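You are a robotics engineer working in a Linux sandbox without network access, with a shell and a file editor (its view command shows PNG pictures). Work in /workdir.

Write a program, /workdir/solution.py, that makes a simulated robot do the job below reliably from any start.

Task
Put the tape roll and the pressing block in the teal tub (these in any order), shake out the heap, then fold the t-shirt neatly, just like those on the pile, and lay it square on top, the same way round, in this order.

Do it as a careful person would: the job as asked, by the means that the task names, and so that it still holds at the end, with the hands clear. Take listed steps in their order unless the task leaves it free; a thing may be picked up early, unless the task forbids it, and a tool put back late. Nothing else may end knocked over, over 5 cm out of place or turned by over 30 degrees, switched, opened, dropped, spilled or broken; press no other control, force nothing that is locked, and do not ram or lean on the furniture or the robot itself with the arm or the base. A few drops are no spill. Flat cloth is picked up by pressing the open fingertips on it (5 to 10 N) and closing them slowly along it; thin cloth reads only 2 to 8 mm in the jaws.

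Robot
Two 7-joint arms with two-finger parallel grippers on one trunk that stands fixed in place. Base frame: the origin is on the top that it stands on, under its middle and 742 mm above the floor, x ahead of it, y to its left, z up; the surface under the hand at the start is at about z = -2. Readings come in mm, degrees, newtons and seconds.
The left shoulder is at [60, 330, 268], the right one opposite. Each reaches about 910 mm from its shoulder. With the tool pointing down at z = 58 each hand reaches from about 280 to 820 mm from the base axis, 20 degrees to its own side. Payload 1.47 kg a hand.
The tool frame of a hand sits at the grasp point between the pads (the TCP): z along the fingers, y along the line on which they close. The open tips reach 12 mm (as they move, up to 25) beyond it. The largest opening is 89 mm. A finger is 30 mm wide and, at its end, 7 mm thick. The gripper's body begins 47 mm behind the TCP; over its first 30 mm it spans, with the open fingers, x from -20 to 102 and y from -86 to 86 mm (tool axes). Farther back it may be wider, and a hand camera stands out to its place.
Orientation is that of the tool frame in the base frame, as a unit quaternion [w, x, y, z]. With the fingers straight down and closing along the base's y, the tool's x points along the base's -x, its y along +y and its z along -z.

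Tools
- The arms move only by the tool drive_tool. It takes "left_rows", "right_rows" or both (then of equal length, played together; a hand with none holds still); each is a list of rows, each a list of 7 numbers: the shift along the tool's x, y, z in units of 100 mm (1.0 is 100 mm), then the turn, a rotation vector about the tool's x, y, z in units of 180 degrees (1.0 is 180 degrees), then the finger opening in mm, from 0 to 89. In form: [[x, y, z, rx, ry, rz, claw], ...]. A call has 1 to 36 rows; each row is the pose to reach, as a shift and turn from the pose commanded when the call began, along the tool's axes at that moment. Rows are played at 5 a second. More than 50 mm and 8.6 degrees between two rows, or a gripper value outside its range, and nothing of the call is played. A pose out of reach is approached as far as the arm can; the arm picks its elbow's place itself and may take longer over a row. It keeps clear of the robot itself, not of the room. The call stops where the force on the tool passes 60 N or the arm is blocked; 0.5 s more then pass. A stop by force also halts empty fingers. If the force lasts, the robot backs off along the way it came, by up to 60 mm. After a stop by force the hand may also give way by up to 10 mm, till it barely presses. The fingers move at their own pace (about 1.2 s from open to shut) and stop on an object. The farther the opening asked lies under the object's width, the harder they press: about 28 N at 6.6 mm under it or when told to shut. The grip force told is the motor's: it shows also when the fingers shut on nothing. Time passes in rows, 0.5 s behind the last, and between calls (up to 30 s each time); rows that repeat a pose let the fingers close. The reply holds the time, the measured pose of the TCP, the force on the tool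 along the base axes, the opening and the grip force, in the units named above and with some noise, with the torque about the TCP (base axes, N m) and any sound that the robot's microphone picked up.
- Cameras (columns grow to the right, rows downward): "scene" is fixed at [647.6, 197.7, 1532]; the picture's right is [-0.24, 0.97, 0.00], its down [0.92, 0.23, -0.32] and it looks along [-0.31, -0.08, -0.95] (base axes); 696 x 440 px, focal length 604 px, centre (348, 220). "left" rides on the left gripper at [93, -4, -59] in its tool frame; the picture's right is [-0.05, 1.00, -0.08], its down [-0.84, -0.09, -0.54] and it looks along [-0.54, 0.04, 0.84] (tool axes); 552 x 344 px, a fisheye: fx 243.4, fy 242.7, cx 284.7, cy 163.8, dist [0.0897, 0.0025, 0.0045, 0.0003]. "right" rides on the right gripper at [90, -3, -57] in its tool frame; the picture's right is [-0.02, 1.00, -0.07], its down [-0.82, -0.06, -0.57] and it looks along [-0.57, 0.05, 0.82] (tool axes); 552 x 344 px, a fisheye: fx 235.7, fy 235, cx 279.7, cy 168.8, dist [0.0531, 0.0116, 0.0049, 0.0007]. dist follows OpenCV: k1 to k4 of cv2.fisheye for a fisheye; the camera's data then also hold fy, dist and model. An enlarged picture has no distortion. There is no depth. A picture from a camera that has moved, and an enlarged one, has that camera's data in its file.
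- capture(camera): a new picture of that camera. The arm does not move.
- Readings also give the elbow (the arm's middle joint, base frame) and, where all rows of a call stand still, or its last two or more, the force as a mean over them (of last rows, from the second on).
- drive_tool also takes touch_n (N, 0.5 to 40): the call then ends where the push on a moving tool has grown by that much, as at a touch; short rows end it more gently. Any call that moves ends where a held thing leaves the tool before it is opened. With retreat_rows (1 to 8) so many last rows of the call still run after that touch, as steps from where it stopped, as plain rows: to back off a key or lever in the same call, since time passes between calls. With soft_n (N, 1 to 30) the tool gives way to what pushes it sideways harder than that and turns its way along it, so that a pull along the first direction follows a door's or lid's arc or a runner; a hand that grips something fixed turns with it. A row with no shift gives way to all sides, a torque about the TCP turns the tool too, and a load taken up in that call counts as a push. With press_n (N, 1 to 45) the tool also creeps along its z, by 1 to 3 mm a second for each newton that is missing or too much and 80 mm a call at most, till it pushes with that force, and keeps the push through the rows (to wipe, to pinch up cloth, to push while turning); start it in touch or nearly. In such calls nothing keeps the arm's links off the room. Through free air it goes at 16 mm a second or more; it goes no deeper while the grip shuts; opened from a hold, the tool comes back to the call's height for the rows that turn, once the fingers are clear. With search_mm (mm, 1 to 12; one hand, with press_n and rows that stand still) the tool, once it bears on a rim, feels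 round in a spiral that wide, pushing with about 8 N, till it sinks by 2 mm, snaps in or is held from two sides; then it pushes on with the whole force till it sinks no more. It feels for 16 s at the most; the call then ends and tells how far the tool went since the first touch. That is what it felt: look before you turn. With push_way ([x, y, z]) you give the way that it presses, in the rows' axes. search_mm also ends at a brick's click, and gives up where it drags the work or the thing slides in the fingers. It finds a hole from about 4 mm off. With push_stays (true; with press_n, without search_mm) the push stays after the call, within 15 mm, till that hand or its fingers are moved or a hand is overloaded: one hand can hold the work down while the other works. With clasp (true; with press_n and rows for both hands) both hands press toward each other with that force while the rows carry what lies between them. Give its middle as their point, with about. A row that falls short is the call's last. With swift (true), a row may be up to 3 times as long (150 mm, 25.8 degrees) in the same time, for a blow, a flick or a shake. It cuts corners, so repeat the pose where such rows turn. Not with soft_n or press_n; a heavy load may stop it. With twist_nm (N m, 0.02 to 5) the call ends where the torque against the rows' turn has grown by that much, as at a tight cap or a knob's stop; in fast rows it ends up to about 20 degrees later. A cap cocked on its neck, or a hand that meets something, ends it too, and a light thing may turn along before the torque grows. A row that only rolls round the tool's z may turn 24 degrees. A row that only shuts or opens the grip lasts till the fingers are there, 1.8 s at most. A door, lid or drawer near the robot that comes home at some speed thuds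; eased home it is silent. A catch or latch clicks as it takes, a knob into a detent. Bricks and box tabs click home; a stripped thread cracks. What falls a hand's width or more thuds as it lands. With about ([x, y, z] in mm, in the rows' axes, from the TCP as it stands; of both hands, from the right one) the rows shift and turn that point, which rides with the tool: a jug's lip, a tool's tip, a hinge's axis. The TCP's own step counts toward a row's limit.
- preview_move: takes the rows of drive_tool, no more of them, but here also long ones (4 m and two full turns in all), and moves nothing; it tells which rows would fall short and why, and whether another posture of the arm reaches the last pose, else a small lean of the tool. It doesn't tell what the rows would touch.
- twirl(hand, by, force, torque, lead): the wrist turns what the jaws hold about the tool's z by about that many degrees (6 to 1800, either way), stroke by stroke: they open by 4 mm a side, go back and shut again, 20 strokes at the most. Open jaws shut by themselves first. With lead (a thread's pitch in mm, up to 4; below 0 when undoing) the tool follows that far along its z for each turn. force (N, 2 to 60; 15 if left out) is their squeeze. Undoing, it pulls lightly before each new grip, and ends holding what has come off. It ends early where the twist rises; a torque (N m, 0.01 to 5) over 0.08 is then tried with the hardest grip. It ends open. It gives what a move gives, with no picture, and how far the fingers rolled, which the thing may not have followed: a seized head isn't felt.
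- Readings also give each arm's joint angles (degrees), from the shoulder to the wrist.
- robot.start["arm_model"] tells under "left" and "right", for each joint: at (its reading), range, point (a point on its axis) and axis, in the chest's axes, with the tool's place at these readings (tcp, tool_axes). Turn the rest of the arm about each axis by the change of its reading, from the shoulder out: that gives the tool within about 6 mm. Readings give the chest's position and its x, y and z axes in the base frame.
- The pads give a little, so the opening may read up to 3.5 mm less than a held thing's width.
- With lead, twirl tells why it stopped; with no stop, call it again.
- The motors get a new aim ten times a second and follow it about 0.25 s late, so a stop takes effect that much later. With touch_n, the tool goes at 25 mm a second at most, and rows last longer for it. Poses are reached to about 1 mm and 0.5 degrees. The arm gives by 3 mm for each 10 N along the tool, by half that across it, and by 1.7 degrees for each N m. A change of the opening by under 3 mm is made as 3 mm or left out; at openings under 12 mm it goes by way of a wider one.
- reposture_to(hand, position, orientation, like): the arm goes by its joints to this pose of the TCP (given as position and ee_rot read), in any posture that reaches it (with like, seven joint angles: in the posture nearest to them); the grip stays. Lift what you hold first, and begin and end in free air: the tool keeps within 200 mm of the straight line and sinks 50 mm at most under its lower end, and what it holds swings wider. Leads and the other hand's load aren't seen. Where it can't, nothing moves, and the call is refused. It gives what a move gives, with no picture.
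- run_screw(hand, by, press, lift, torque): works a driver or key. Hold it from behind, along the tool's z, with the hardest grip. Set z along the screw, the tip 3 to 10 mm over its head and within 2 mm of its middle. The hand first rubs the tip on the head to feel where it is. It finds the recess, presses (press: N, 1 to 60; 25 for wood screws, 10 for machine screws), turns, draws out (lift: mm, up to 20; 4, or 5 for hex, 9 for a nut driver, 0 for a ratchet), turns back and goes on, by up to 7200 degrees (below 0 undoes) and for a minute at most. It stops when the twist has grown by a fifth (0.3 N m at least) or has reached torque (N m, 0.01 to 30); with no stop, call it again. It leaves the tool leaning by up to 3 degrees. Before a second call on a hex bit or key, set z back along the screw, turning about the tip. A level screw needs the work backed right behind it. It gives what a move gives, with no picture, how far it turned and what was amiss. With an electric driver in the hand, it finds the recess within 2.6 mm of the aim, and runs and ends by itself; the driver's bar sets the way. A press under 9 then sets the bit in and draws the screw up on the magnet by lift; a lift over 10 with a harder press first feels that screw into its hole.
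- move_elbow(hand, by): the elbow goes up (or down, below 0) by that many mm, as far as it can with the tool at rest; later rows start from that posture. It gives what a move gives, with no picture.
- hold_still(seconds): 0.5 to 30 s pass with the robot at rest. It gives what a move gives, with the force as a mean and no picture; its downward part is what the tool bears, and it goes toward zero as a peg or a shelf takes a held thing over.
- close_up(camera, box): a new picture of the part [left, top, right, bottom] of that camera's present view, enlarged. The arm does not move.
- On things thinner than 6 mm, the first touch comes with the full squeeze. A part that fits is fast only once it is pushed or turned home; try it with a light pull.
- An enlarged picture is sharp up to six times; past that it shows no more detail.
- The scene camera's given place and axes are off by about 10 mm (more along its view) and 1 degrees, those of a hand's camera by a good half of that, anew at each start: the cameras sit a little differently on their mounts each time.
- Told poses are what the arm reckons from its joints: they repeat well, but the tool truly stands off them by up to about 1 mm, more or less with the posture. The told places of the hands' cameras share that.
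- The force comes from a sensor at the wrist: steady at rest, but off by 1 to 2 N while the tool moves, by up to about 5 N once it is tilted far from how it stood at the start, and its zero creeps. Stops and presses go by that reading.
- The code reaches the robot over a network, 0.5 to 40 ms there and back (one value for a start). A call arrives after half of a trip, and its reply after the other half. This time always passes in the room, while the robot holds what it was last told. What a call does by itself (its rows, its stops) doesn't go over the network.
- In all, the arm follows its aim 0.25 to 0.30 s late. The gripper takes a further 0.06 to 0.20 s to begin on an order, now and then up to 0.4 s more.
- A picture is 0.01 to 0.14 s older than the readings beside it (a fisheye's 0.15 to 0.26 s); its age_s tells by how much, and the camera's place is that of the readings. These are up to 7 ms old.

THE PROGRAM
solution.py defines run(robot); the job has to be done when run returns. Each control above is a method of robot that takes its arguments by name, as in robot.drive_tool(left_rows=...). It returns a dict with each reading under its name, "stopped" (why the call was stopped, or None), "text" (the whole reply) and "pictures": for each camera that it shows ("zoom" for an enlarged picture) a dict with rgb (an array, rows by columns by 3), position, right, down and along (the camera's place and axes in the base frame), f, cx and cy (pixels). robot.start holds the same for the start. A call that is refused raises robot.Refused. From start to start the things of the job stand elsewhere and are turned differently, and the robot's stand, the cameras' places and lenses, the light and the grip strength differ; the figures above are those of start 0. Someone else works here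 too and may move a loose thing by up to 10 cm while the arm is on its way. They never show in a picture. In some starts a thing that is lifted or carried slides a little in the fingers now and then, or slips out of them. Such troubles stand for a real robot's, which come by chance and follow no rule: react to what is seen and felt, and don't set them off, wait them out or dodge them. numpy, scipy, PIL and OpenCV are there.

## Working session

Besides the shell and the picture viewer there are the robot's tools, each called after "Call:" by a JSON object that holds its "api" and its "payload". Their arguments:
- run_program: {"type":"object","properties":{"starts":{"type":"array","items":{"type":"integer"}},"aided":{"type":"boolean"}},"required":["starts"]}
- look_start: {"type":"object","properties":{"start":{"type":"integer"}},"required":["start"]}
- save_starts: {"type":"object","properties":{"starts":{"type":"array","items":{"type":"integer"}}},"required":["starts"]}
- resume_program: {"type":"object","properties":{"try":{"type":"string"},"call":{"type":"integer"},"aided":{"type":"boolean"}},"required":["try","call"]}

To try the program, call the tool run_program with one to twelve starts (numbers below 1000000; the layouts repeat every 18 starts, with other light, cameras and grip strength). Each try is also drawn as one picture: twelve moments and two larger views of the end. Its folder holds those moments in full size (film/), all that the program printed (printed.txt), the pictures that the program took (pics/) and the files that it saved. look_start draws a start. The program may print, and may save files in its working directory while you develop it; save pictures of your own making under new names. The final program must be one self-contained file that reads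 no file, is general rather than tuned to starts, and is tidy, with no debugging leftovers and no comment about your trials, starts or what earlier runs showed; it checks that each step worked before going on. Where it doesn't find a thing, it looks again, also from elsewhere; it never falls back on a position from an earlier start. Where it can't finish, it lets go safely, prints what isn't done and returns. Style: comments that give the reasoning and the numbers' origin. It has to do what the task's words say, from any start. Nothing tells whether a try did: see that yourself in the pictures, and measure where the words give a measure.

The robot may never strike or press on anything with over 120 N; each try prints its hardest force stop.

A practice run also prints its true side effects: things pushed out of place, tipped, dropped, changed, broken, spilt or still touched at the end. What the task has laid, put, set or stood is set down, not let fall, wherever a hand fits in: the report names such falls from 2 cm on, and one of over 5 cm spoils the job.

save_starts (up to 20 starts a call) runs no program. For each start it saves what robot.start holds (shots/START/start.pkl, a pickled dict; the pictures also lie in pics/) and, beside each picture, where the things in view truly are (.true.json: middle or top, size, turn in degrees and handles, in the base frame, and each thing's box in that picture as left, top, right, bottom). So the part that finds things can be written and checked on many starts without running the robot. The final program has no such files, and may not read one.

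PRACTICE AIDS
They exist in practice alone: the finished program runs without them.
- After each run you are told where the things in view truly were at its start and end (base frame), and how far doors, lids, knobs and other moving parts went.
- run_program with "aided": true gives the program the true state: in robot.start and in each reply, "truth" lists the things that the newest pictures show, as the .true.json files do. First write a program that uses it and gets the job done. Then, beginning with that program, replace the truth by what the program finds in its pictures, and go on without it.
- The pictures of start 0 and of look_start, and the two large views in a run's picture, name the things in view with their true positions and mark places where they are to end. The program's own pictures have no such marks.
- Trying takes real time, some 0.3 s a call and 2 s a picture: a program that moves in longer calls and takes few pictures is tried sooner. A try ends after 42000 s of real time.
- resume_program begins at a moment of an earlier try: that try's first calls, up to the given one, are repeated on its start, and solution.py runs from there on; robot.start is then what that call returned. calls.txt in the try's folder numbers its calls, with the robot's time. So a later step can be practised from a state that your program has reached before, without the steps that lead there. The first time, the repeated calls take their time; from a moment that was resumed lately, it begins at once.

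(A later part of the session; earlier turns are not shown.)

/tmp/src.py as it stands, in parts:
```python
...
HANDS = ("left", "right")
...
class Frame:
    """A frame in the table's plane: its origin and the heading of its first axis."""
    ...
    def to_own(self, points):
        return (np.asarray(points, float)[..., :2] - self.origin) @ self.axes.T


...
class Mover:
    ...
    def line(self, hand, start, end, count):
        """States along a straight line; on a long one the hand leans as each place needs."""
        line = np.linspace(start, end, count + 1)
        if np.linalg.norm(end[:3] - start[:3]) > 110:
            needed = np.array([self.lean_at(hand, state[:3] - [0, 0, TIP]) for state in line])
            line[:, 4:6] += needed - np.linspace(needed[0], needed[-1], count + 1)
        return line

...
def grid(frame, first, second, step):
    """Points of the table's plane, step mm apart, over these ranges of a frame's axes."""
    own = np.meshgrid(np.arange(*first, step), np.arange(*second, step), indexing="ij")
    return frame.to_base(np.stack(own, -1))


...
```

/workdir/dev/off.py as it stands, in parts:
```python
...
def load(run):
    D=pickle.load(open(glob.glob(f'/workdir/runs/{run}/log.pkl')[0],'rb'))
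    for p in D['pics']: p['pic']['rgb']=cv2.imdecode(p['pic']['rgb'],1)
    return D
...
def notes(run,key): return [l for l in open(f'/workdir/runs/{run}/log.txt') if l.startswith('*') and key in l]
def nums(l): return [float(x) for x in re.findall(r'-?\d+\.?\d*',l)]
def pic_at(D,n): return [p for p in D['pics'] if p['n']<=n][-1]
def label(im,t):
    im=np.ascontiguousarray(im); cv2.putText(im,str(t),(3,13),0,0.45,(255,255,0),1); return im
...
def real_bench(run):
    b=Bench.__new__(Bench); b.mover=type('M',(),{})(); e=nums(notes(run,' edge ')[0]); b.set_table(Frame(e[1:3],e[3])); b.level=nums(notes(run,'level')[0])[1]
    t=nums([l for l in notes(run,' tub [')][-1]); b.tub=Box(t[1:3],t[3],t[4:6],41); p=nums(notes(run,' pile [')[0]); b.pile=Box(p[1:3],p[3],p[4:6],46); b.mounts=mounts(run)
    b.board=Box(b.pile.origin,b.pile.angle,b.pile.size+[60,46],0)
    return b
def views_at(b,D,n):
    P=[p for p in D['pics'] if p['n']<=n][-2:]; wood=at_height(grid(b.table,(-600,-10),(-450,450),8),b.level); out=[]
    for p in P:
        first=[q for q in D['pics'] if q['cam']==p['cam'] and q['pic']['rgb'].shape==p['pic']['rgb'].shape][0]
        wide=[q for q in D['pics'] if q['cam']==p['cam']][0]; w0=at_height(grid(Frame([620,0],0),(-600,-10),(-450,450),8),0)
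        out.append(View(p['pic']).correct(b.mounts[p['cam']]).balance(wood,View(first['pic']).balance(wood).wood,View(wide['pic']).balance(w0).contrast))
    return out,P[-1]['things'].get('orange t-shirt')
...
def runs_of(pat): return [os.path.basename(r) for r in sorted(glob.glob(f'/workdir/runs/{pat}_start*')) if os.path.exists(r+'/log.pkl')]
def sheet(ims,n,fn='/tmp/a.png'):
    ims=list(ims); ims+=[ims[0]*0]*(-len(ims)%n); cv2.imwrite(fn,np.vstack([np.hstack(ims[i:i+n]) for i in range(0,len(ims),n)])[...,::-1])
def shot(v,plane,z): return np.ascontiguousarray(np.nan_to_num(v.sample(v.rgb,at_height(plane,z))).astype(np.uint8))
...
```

View /tmp/a.png

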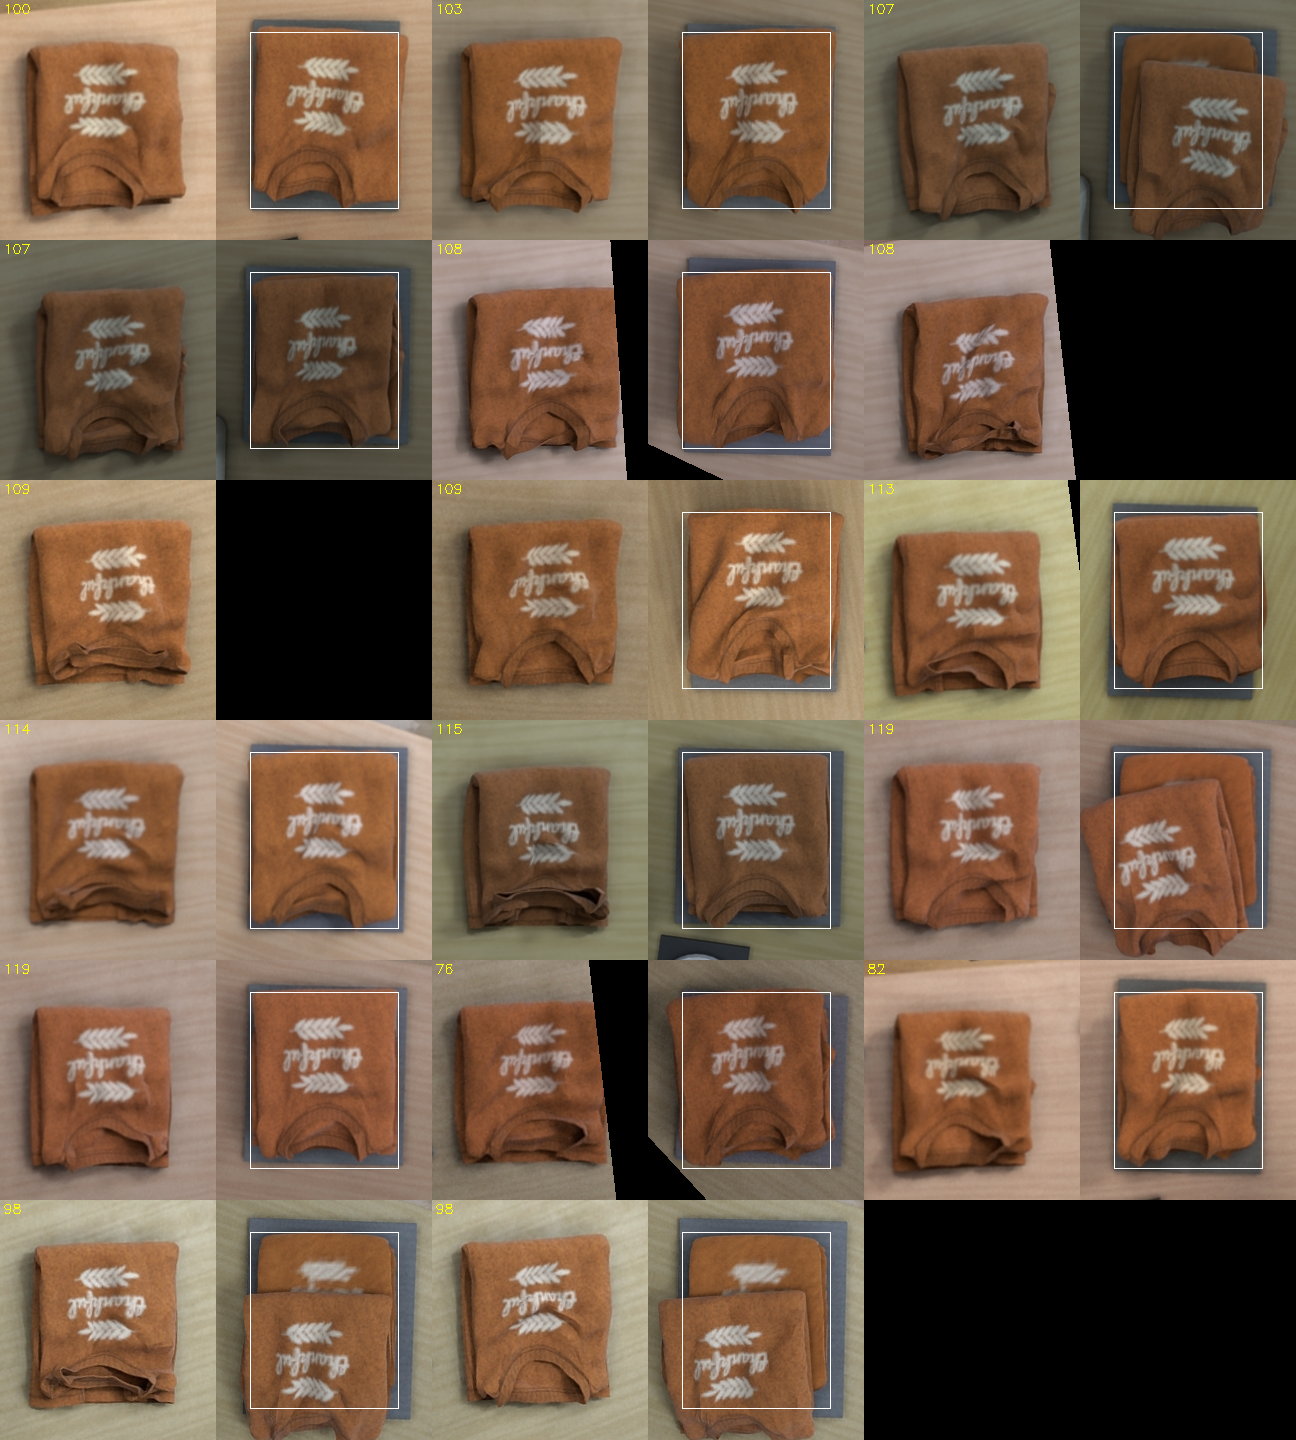

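```bash
cd /workdir/dev; cat > spy.py <<'E'
from off import *
R=[]
for run,k in [(a.split(':')[0],int(a.split(':')[1])) for a in sys.argv[1:]]:
    D=load(run); P=[p for p in D['pics'] if 'release' in p['where']]
    P=P[6*k:6*k+6]
    for cam in HANDS:
        for p in P:
            if p['cam']==cam: R.append(label(cv2.resize(p['pic']['rgb'],None,fx=0.55,fy=0.55,interpolation=cv2.INTER_AREA),f"{run[9:]} {cam} {p['n']}"))
sheet(R,6)
E
python3 spy.py 022_start98:0 022_start98:1 022_start107:0 022_start107:1 022_start119:0 022_start114:0; grep -B14 -m1 "STAGE stacked" ../runs/022_start98/log.txt | cut -c1-260;  grep -B14 -m1 "STAGE stacked" ../runs/022_start107/log.txt | cut -c1-260
```

```text
* #219 plan 2 {'left': 255, 'right': -285} 
  #220 453.1|2884 drive<reach l[461,190,254]F0,0,0 w88.8 r[461,-190,254]F0,0,0 w88.8   T 230,-44,16 245,17,17 333,-57,5 308,-83,13 n276,-14,30 o0.26 h51
  #221 454.0|2885 take_posture<approach l[461,190,254]F0,0,0 w88.8 r[461,-190,254]F0,0,0 w88.8   T 230,-44,16 245,17,17 333,-57,5 308,-83,13 n276,-14,30 o0.26 h51
  #222 455.4|2886 take_posture<approach l[461,190,254]F0,0,0 w88.8 r[461,-190,254]F0,-1,0 w88.8   T 230,-44,16 245,17,17 333,-57,5 308,-83,13 n276,-14,30 o0.26 h51
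  #223 458.2|2897 drive<pinch l[274,49,47]F0,0,0 w60.0 r[239,-84,47]F0,-1,0 w60.0   T 230,-44,16 245,17,17 333,-57,5 308,-83,13 n276,-14,30 o0.26 h51
  #224 462.0|2997 drive<pinch l[306,40,32]F-2,1,14 w8.4 r[270,-90,34]F0,0,11 w7.7   T 255,-67,31 286,23,16 336,-56,5 311,-83,9 n296,-9,44 o0.22 h60
* #224 pinch {'left': 8.4, 'right': 7.7}
  #225 469.0|3159 drive<carry l[472,389,262]F0,-2,-1 w7.2 r[520,250,262]F-1,2,0 w6.5   T 492,270,252 466,362,245 485,297,173 517,278,182 n490,339,273 o0.08 h287
  #226 473.4|3273 drive<carry l[328,327,87]F0,0,0 w7.2 r[381,199,87]F0,0,1 w6.5   T 350,212,79 323,299,69 407,266,51 413,230,55 n350,281,98 o0.22 h110
  #227 475.4|3320 drive<release l[305,316,86]F0,0,-1 w57.1 r[357,190,87]F0,0,0 w56.4   T 309,205,73 282,277,70 387,258,51 393,221,52 n307,259,86 o0.26 h103
  #230 476.6|3342 drive<release l[286,308,95]F0,0,0 w57.1 r[337,181,96]F0,0,0 w56.4   T 287,196,80 261,268,79 364,249,52 371,213,54 n285,249,92 o0.26 h109
  #233 477.8|3361 drive<release l[287,308,137]F0,-1,-1 w57.1 r[337,181,136]F0,0,0 w56.4   T 257,193,52 258,267,112 342,245,52 349,206,56 n291,243,107 o0.25 h132
  #236 481.2|3390 drive<travel l[350,219,352]F0,0,0 w88.8 r[438,-340,254]F0,0,0 w56.4   T 258,194,11 231,268,6 330,248,52 337,209,55 n253,238,12 o0.25 h81
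  #238 482.7|3392 drive<travel l[460,220,352]F0,0,0 w88.8 r[438,-340,254]F0,0,0 w56.4   T 258,194,11 231,268,6 330,248,52 337,209,55 n253,238,12 o0.25 h81
* #239 STAGE stacked 48.6 [-122.0, 19.0] 16.0 80.8 [28.0, 34.0]
* #245 plan 2 {'left': 251, 'right': -289} 
  #246 549.0|3050 drive<reach l[446,190,254]F0,0,0 w88.7 r[446,-190,254]F0,0,0 w88.3   T 228,-46,5 253,16,8 316,-53,-1 337,-150,10 n233,-12,-1 o0.27 h32
  #247 549.9|3050 take_posture<approach l[447,190,254]F0,0,0 w88.7 r[446,-190,254]F0,0,0 w88.3   T 228,-46,5 253,16,8 316,-53,-1 337,-150,10 n233,-12,-1 o0.27 h32
  #248 551.4|3052 take_posture<approach l[447,190,254]F0,0,0 w88.7 r[447,-190,254]F0,1,-1 w88.3   T 228,-46,5 253,16,8 316,-53,-1 337,-150,10 n233,-12,-1 o0.27 h32
  #249 554.7|3069 drive<pinch l[271,52,42]F0,0,0 w59.7 r[225,-82,42]F0,0,0 w59.7   T 228,-47,5 253,16,8 316,-53,-1 337,-150,10 n233,-12,-1 o0.26 h32
  #250 558.3|3148 drive<pinch l[300,39,27]F-2,0,11 w6.8 r[254,-90,27]F-2,1,8 w6.8   T 251,-64,11 275,14,19 317,-53,0 335,-150,8 n257,-25,32 o0.23 h57
* #250 pinch {'left': 6.8, 'right': 6.8}
  #251 564.5|3266 drive<carry l[532,367,272]F0,-1,0 w6.1 r[532,217,272]F0,0,-1 w6.1   T 523,246,259 518,332,259 526,275,188 545,198,137 n513,290,279 o0.08 h299
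  #252 568.4|3380 drive<carry l[362,359,82]F0,0,0 w6.1 r[366,219,82]F0,1,0 w6.1   T 354,244,66 347,324,70 425,270,45 467,187,57 n337,284,79 o0.24 h108
  #253 570.2|3418 drive<release l[338,358,82]F0,0,0 w56.0 r[341,219,82]F0,0,-1 w56.0   T 313,245,64 320,321,57 405,260,45 439,176,54 n308,284,58 o0.26 h91
  #256 571.4|3436 drive<release l[316,358,90]F0,0,0 w56.0 r[319,217,90]F0,0,-1 w56.0   T 292,243,68 303,317,57 384,252,45 413,165,50 n289,281,58 o0.27 h95
  #259 572.5|3451 drive<release l[315,358,132]F0,0,0 w56.0 r[319,217,132]F0,0,-1 w56.0   T 281,240,28 294,312,54 376,247,44 407,161,38 n282,277,40 o0.27 h80
  #262 576.1|3467 drive<travel l[369,228,348]F0,0,0 w88.7 r[427,-341,249]F0,1,-1 w56.0   T 284,240,25 294,311,54 376,247,44 408,161,37 n283,277,38 o0.27 h79
  #264 577.5|3469 drive<travel l[480,228,347]F0,-1,0 w88.7 r[427,-341,249]F0,0,-1 w56.0   T 284,240,25 294,311,54 376,247,44 408,161,37 n283,277,38 o0.27 h79
* #265 STAGE stacked 42.0 [-120.0, -26.0] 49.0 97.4 [30.0, 36.0]
```

View /tmp/a.png

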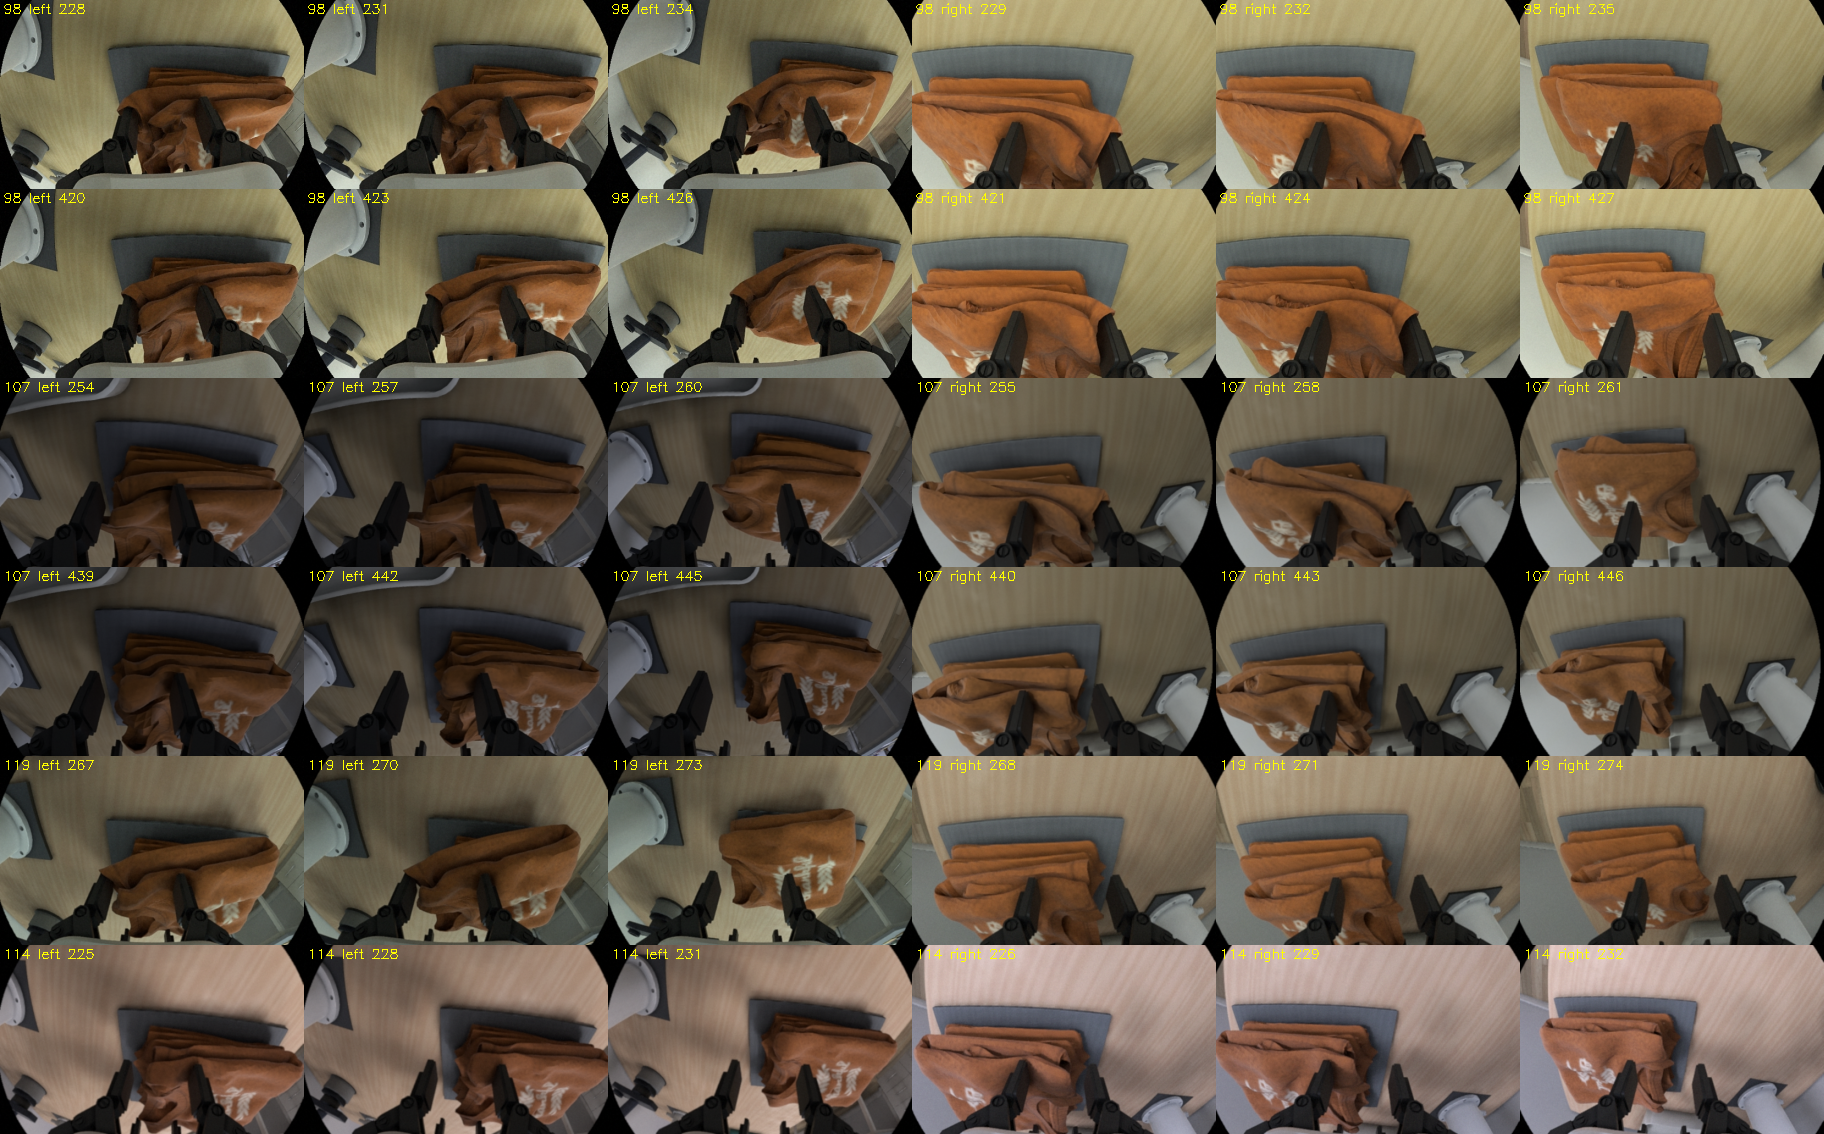

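```bash
cd /workdir/dev; cat > spy2.py <<'E'
from off import *
R=[]
for run,ns in (('022_start98',(228,229,234,420,421,426)),('022_start107',(254,255,258)),('022_start119',(267,270,268))):
    D=load(run)
    for n in ns:
        p=pic_at(D,n); im=p['pic']['rgb']; x0=130 if p['cam']=='left' else 230
        im=im[130:330,x0:x0+240].astype(float); im=np.clip(im*(110/im.mean()),0,255).astype(np.uint8)
        R.append(label(cv2.resize(im,None,fx=2,fy=2,interpolation=cv2.INTER_CUBIC),f"{run[9:]} {p['cam']} {n}"))
sheet(R,3)
E
python3 spy2.py; for r in ../runs/022_*; do echo $r; grep -B14 "STAGE stacked" $r/log.txt | grep -E "drive<pinch" | cut -c1-140 ; done
```

```text
../runs/022_start100
  #229 508.7|3115 drive<pinch l[265,6,43]F0,0,0 w59.5 r[239,-130,43]F-1,0,0 w59.5   T 240,-82,8 242,-26,8 324,-129,22 305,-140,5 n241,-41,4 
  #230 512.7|3192 drive<pinch l[297,-2,28]F-1,0,10 w6.5 r[270,-135,28]F-2,1,10 w8.0   T 255,-92,20 285,-17,14 326,-131,19 309,-140,3 n283,-4
../runs/022_start103
  #202 439.6|2545 drive<pinch l[251,66,45]F0,0,0 w59.7 r[258,-75,45]F0,0,0 w59.7   T 258,-32,17 247,22,17 328,-12,18 327,-6,4 n237,2,17 o0.2
  #203 443.3|2632 drive<pinch l[282,66,29]F-2,0,10 w6.0 r[289,-72,30]F-1,1,9 w6.8   T 271,-37,28 268,39,26 328,-12,17 328,-5,4 n281,4,52 o0.
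../runs/022_start107
  #249 554.7|3069 drive<pinch l[271,52,42]F0,0,0 w59.7 r[225,-82,42]F0,0,0 w59.7   T 228,-47,5 253,16,8 316,-53,-1 337,-150,10 n233,-12,-1 o
  #250 558.3|3148 drive<pinch l[300,39,27]F-2,0,11 w6.8 r[254,-90,27]F-2,1,8 w6.8   T 251,-64,11 275,14,19 317,-53,0 335,-150,8 n257,-25,32 
  #434 958.3|5235 drive<pinch l[263,52,42]F0,0,0 w60.0 r[229,-81,42]F0,0,0 w60.0   T 224,-43,8 252,15,8 309,-39,-1 316,-117,8 n236,-5,5 o0.2
  #435 962.0|5322 drive<pinch l[294,42,27]F-2,0,13 w10.1 r[260,-86,28]F-1,1,9 w7.6   T 251,-57,16 271,18,8 312,-39,-1 316,-116,8 n263,-4,30 
../runs/022_start108
  #303 671.2|4244 drive<pinch l[270,33,46]F1,0,0 w60.1 r[241,-110,45]F0,0,0 w59.7   T 242,-68,12 252,2,9 329,-77,5 307,-120,6 n246,-37,21 o0
  #304 674.9|4297 drive<pinch l[300,25,31]F-1,1,11 w7.3 r[273,-115,32]F-2,-1,14 w7.6   T 266,-91,24 289,10,20 333,-77,5 311,-119,5 n285,-45,
../runs/022_start109
  #438 971.7|5886 drive<pinch l[276,42,45]F0,0,1 w60.0 r[280,-107,45]F0,0,0 w60.0   T 267,-65,12 258,-3,10 345,-75,19 363,-67,5 n257,-38,7 o
  #439 975.5|5933 drive<pinch l[305,31,30]F-2,1,11 w6.0 r[312,-104,31]F-1,0,10 w7.2   T 289,-77,30 281,4,27 349,-75,19 365,-65,6 n272,-44,27
../runs/022_start113
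  #220 464.5|2920 drive<pinch l[278,36,41]F0,0,0 w59.9 r[225,-115,42]F0,1,0 w59.9   T 231,-67,11 242,9,7 345,-35,3 312,-122,3 n250,-37,26 o0
  #221 468.6|3012 drive<pinch l[306,19,25]F0,3,14 w8.8 r[256,-112,26]F-6,0,14 w8.5   T 250,-67,22 274,4,19 347,-39,3 314,-120,3 n278,-47,35 
../runs/022_start114
  #220 448.4|2992 drive<pinch l[273,55,48]F0,0,0 w59.9 r[238,-78,47]F0,0,-1 w59.7   T 229,-37,10 258,23,5 308,-21,6 306,-106,9 n282,-14,33 o
  #221 452.2|3075 drive<pinch l[304,46,32]F-3,1,13 w8.1 r[268,-84,33]F-2,-1,12 w6.5   T 253,-59,23 278,24,20 310,-22,6 307,-105,8 n303,-16,4
../runs/022_start115
  #247 549.0|3357 drive<pinch l[268,38,44]F0,0,0 w59.5 r[256,-98,44]F0,0,1 w60.1   T 245,-63,11 253,0,14 357,40,8 340,-96,6 n288,-35,37 o0.2
  #248 552.2|3408 drive<pinch l[299,34,29]F-2,1,10 w8.3 r[287,-100,31]F-2,0,9 w7.3   T 278,-77,10 273,11,17 360,39,8 343,-96,6 n299,-38,40 o
../runs/022_start119
  #260 585.9|3446 drive<pinch l[261,26,42]F0,0,0 w60.0 r[224,-107,42]F0,0,0 w60.0   T 225,-71,10 259,-11,-1 328,-19,4 341,-144,5 n224,-37,2 
  #261 589.8|3506 drive<pinch l[290,17,26]F-1,1,9 w7.2 r[255,-113,28]F0,0,9 w5.1   T 251,-91,18 268,-14,7 331,-21,3 342,-144,5 n256,-32,25 o
  #262 591.4|3534 drive<pinch l[290,17,26]F-1,1,9 w7.2 r[227,-110,38]F0,0,0 w68.1   T 229,-80,8 268,-14,7 331,-21,3 342,-144,6 n246,-26,12 o
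  #263 595.0|3601 drive<pinch l[290,17,26]F-1,1,10 w7.2 r[261,-116,27]F-3,0,12 w6.0   T 258,-88,26 268,-14,7 331,-21,3 342,-144,5 n264,-33,3
  #453 1037.0|5826 drive<pinch l[271,20,42]F0,0,0 w60.0 r[230,-113,42]F0,0,1 w60.0   T 222,-78,9 247,-18,7 336,-44,2 327,-121,3 n235,-46,7 o
  #454 1041.1|5889 drive<pinch l[301,10,26]F-2,0,11 w6.3 r[261,-119,27]F-1,0,9 w6.3   T 253,-98,24 277,-17,21 338,-45,1 330,-121,3 n268,-45,
../runs/022_start76
  #250 552.9|3364 drive<pinch l[276,47,43]F-1,0,0 w60.1 r[233,-95,43]F1,0,0 w59.5   T 233,-47,10 250,25,11 325,-83,22 323,-142,8 n251,-17,7 
  #251 556.7|3428 drive<pinch l[306,36,28]F-3,-1,12 w9.3 r[263,-103,30]F0,-1,10 w5.9   T 257,-67,19 295,18,13 327,-82,21 326,-141,8 n273,-25
../runs/022_start82
  #236 520.4|3805 drive<pinch l[262,21,42]F1,0,0 w59.7 r[236,-114,42]F0,0,1 w60.3   T 236,-49,4 249,-5,9 327,-120,17 304,-143,7 n239,-31,9 o
  #237 524.1|3861 drive<pinch l[293,13,29]F1,0,10 w8.7 r[266,-118,29]F-2,0,8 w5.2   T 252,-67,23 276,-6,21 327,-121,17 305,-143,7 n274,-30,2
  #238 525.7|3888 drive<pinch l[293,13,29]F1,-1,10 w8.1 r[240,-115,40]F0,0,1 w67.9   T 243,-58,15 276,-7,19 328,-121,17 306,-144,7 n271,-21,
  #239 529.5|3953 drive<pinch l[293,13,29]F1,-1,10 w8.1 r[274,-120,30]F-2,1,9 w7.2   T 274,-70,35 276,-8,18 330,-122,17 307,-144,6 n279,-29,
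../runs/022_start98
  #223 458.2|2897 drive<pinch l[274,49,47]F0,0,0 w60.0 r[239,-84,47]F0,-1,0 w60.0   T 230,-44,16 245,17,17 333,-57,5 308,-83,13 n276,-14,30 
  #224 462.0|2997 drive<pinch l[306,40,32]F-2,1,14 w8.4 r[270,-90,34]F0,0,11 w7.7   T 255,-67,31 286,23,16 336,-56,5 311,-83,9 n296,-9,44 o0
  #415 876.2|5192 drive<pinch l[266,60,47]F0,-1,0 w59.5 r[225,-70,47]F0,0,0 w60.0   T 227,-28,10 246,27,10 294,-79,24 309,-83,9 n229,-1,14 o
  #416 880.1|5268 drive<pinch l[297,49,32]F0,-2,11 w7.9 r[256,-78,34]F-2,0,9 w6.5   T 255,-47,34 273,25,19 294,-78,21 309,-82,8 n265,-9,37 o
```

View /tmp/a.png

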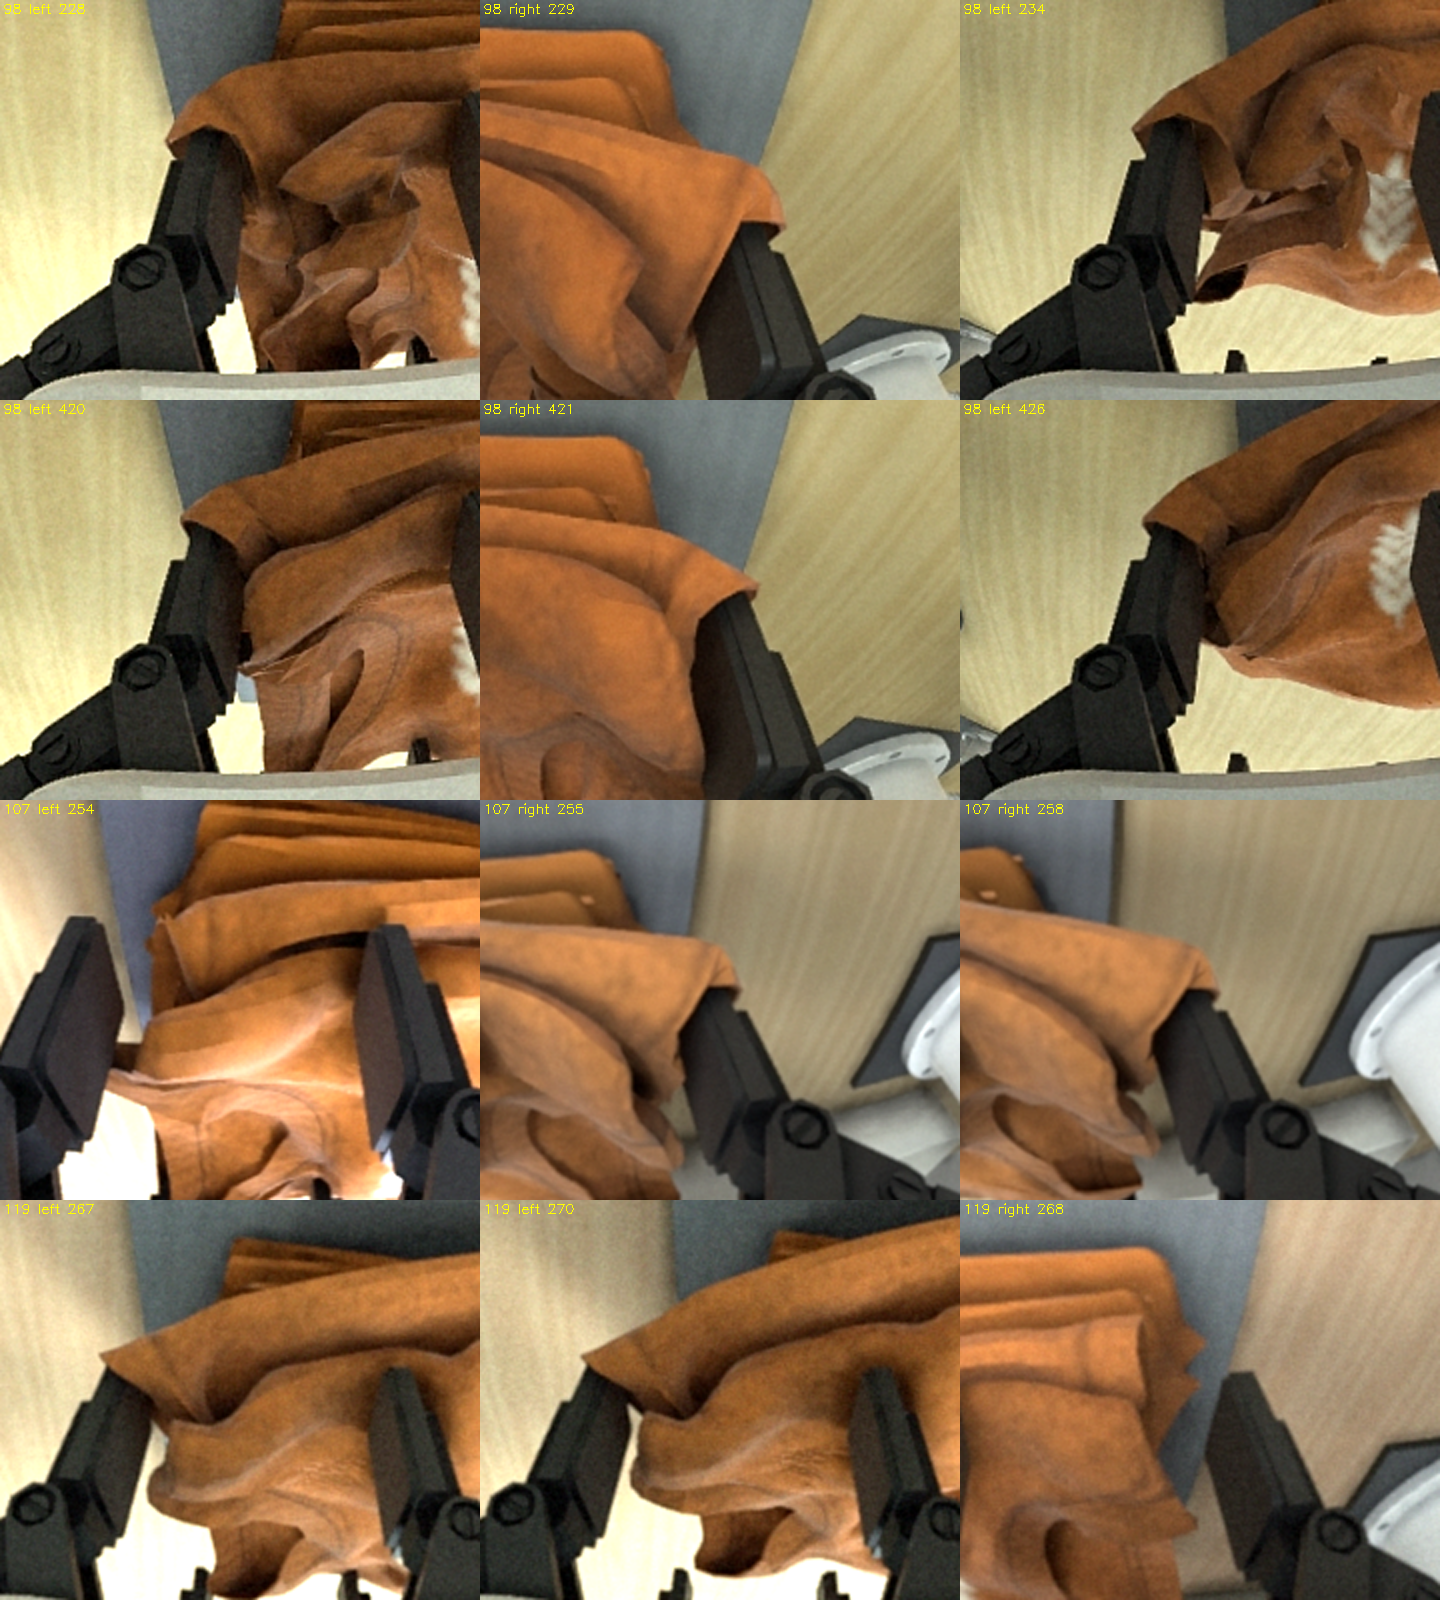

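```bash
cd /workdir/dev; cat > hook.py <<'E'
from off import *
R=[]
for run in runs_of(sys.argv[1]):
    D=load(run); b=real_bench(run); L=notes(run,'STAGE'); P=[p for p in D['pics'] if 'release' in p['where']]; k=0
    for i,l in enumerate(L):
        if 'STAGE packet' not in l or i+1>=len(L) or 'stacked' not in L[i+1]: continue
        n=nums(l); V,t=views_at(b,D,int(n[0])); fr=Frame(n[1:3],n[3])
        c=[(j,c) for j,c in enumerate(D['calls']) if j>=n[0] and 'pinch' in c[1] and c[0]=='drive_tool'][0]
        row=[]
        for h,v in zip(HANDS,V):
            pos=fr.to_own(np.array(c[1][3][h+'_position'][:2])); s=np.sign(pos[1])
            pl=grid(fr,(-30,70),(pos[1]-50,pos[1]+50),0.8)[::-1,::-1]; im=shot(v,pl,b.level+6)
            im=np.clip(im*(120/max(im.mean(),1)),0,255).astype(np.uint8)
            for a in (pos[0]-30,pos[0]+30):
                cv2.line(im,(int(35/.8),int((70-a)/.8)),(int(65/.8),int((70-a)/.8)),(0,0,255),1)
            p=[p for p in P[6*k:6*k+6] if p['cam']==h][0]; x0=150 if h=='left' else 270
            sp=p['pic']['rgb'][150:290,x0:x0+140].astype(float); sp=cv2.resize(np.clip(sp*(110/sp.mean()),0,255).astype(np.uint8),im.shape[1::-1])
            row+=[im,sp]
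        R.append(label(np.hstack(row),f'{run[9:]}:{k}')); k+=1
sheet(R,3)
E
python3 hook.py 022
```

```text
Traceback (most recent call last):
  File "/workdir/dev/hook.py", line 20, in <module>
    sheet(R,3)
    ~~~~~^^^^^
  File "/workdir/dev/off.py", line 54, in sheet
    ims=list(ims); ims+=[ims[0]*0]*(-len(ims)%n); cv2.imwrite(fn,np.vstack([np.hstack(ims[i:i+n]) for i in range(0,len(ims),n)])[...,::-1])
                                                                 ~~~~~~~~~^^^^^^^^^^^^^^^^^^^^^^^^^^^^^^^^^^^^^^^^^^^^^^^^^^^^^^
ValueError: all the input array dimensions except for the concatenation axis must match exactly, but along dimension 1, the array at index 0 has size 1500 and the array at index 2 has size 1502
```

View /tmp/a.png

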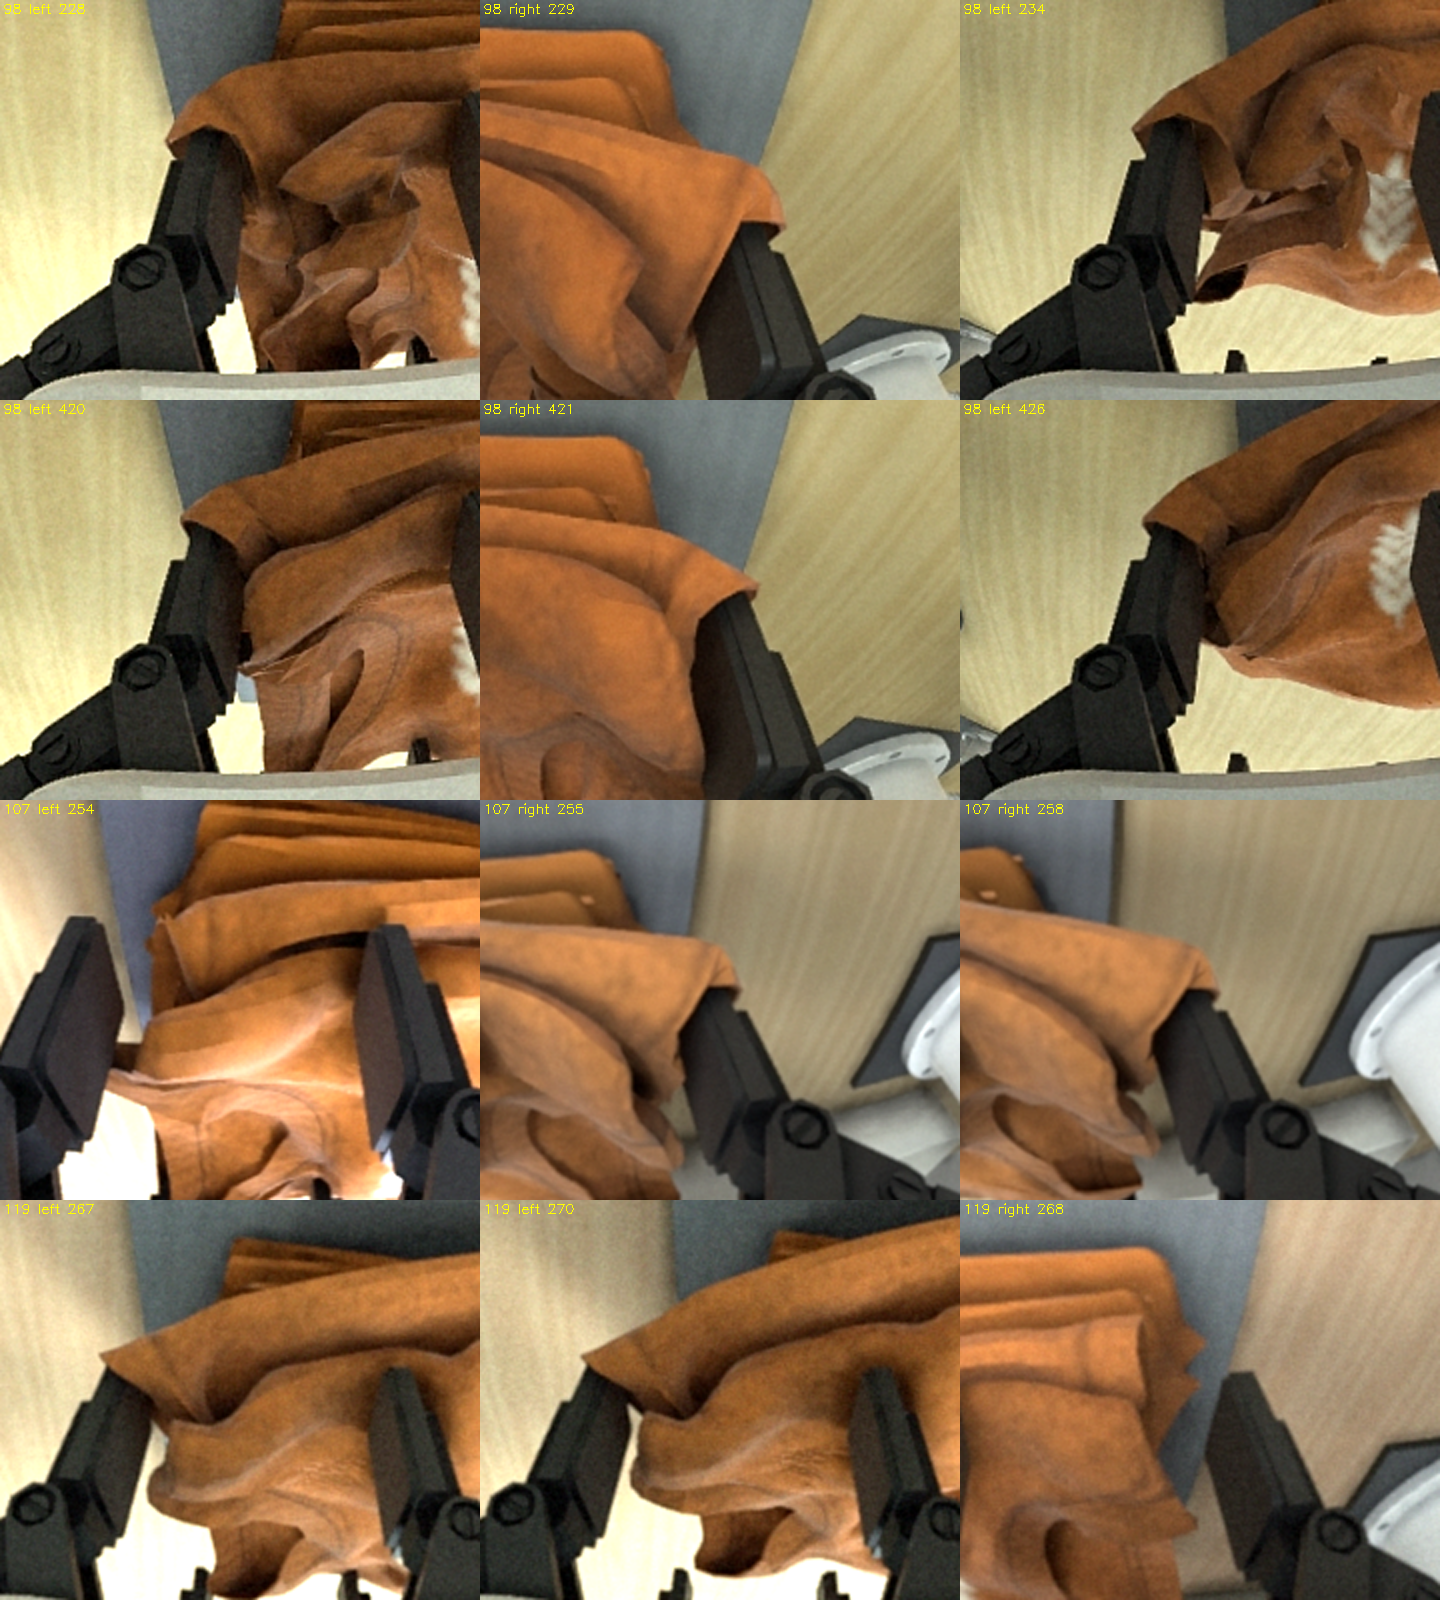

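```bash
cd /workdir/dev; sed -i 's/0.8)\[::-1,::-1\]; im=shot/0.8)[::-1,::-1][:125,:125]; im=shot/' hook.py; python3 hook.py 022 && echo ok
```

```text
ok
```

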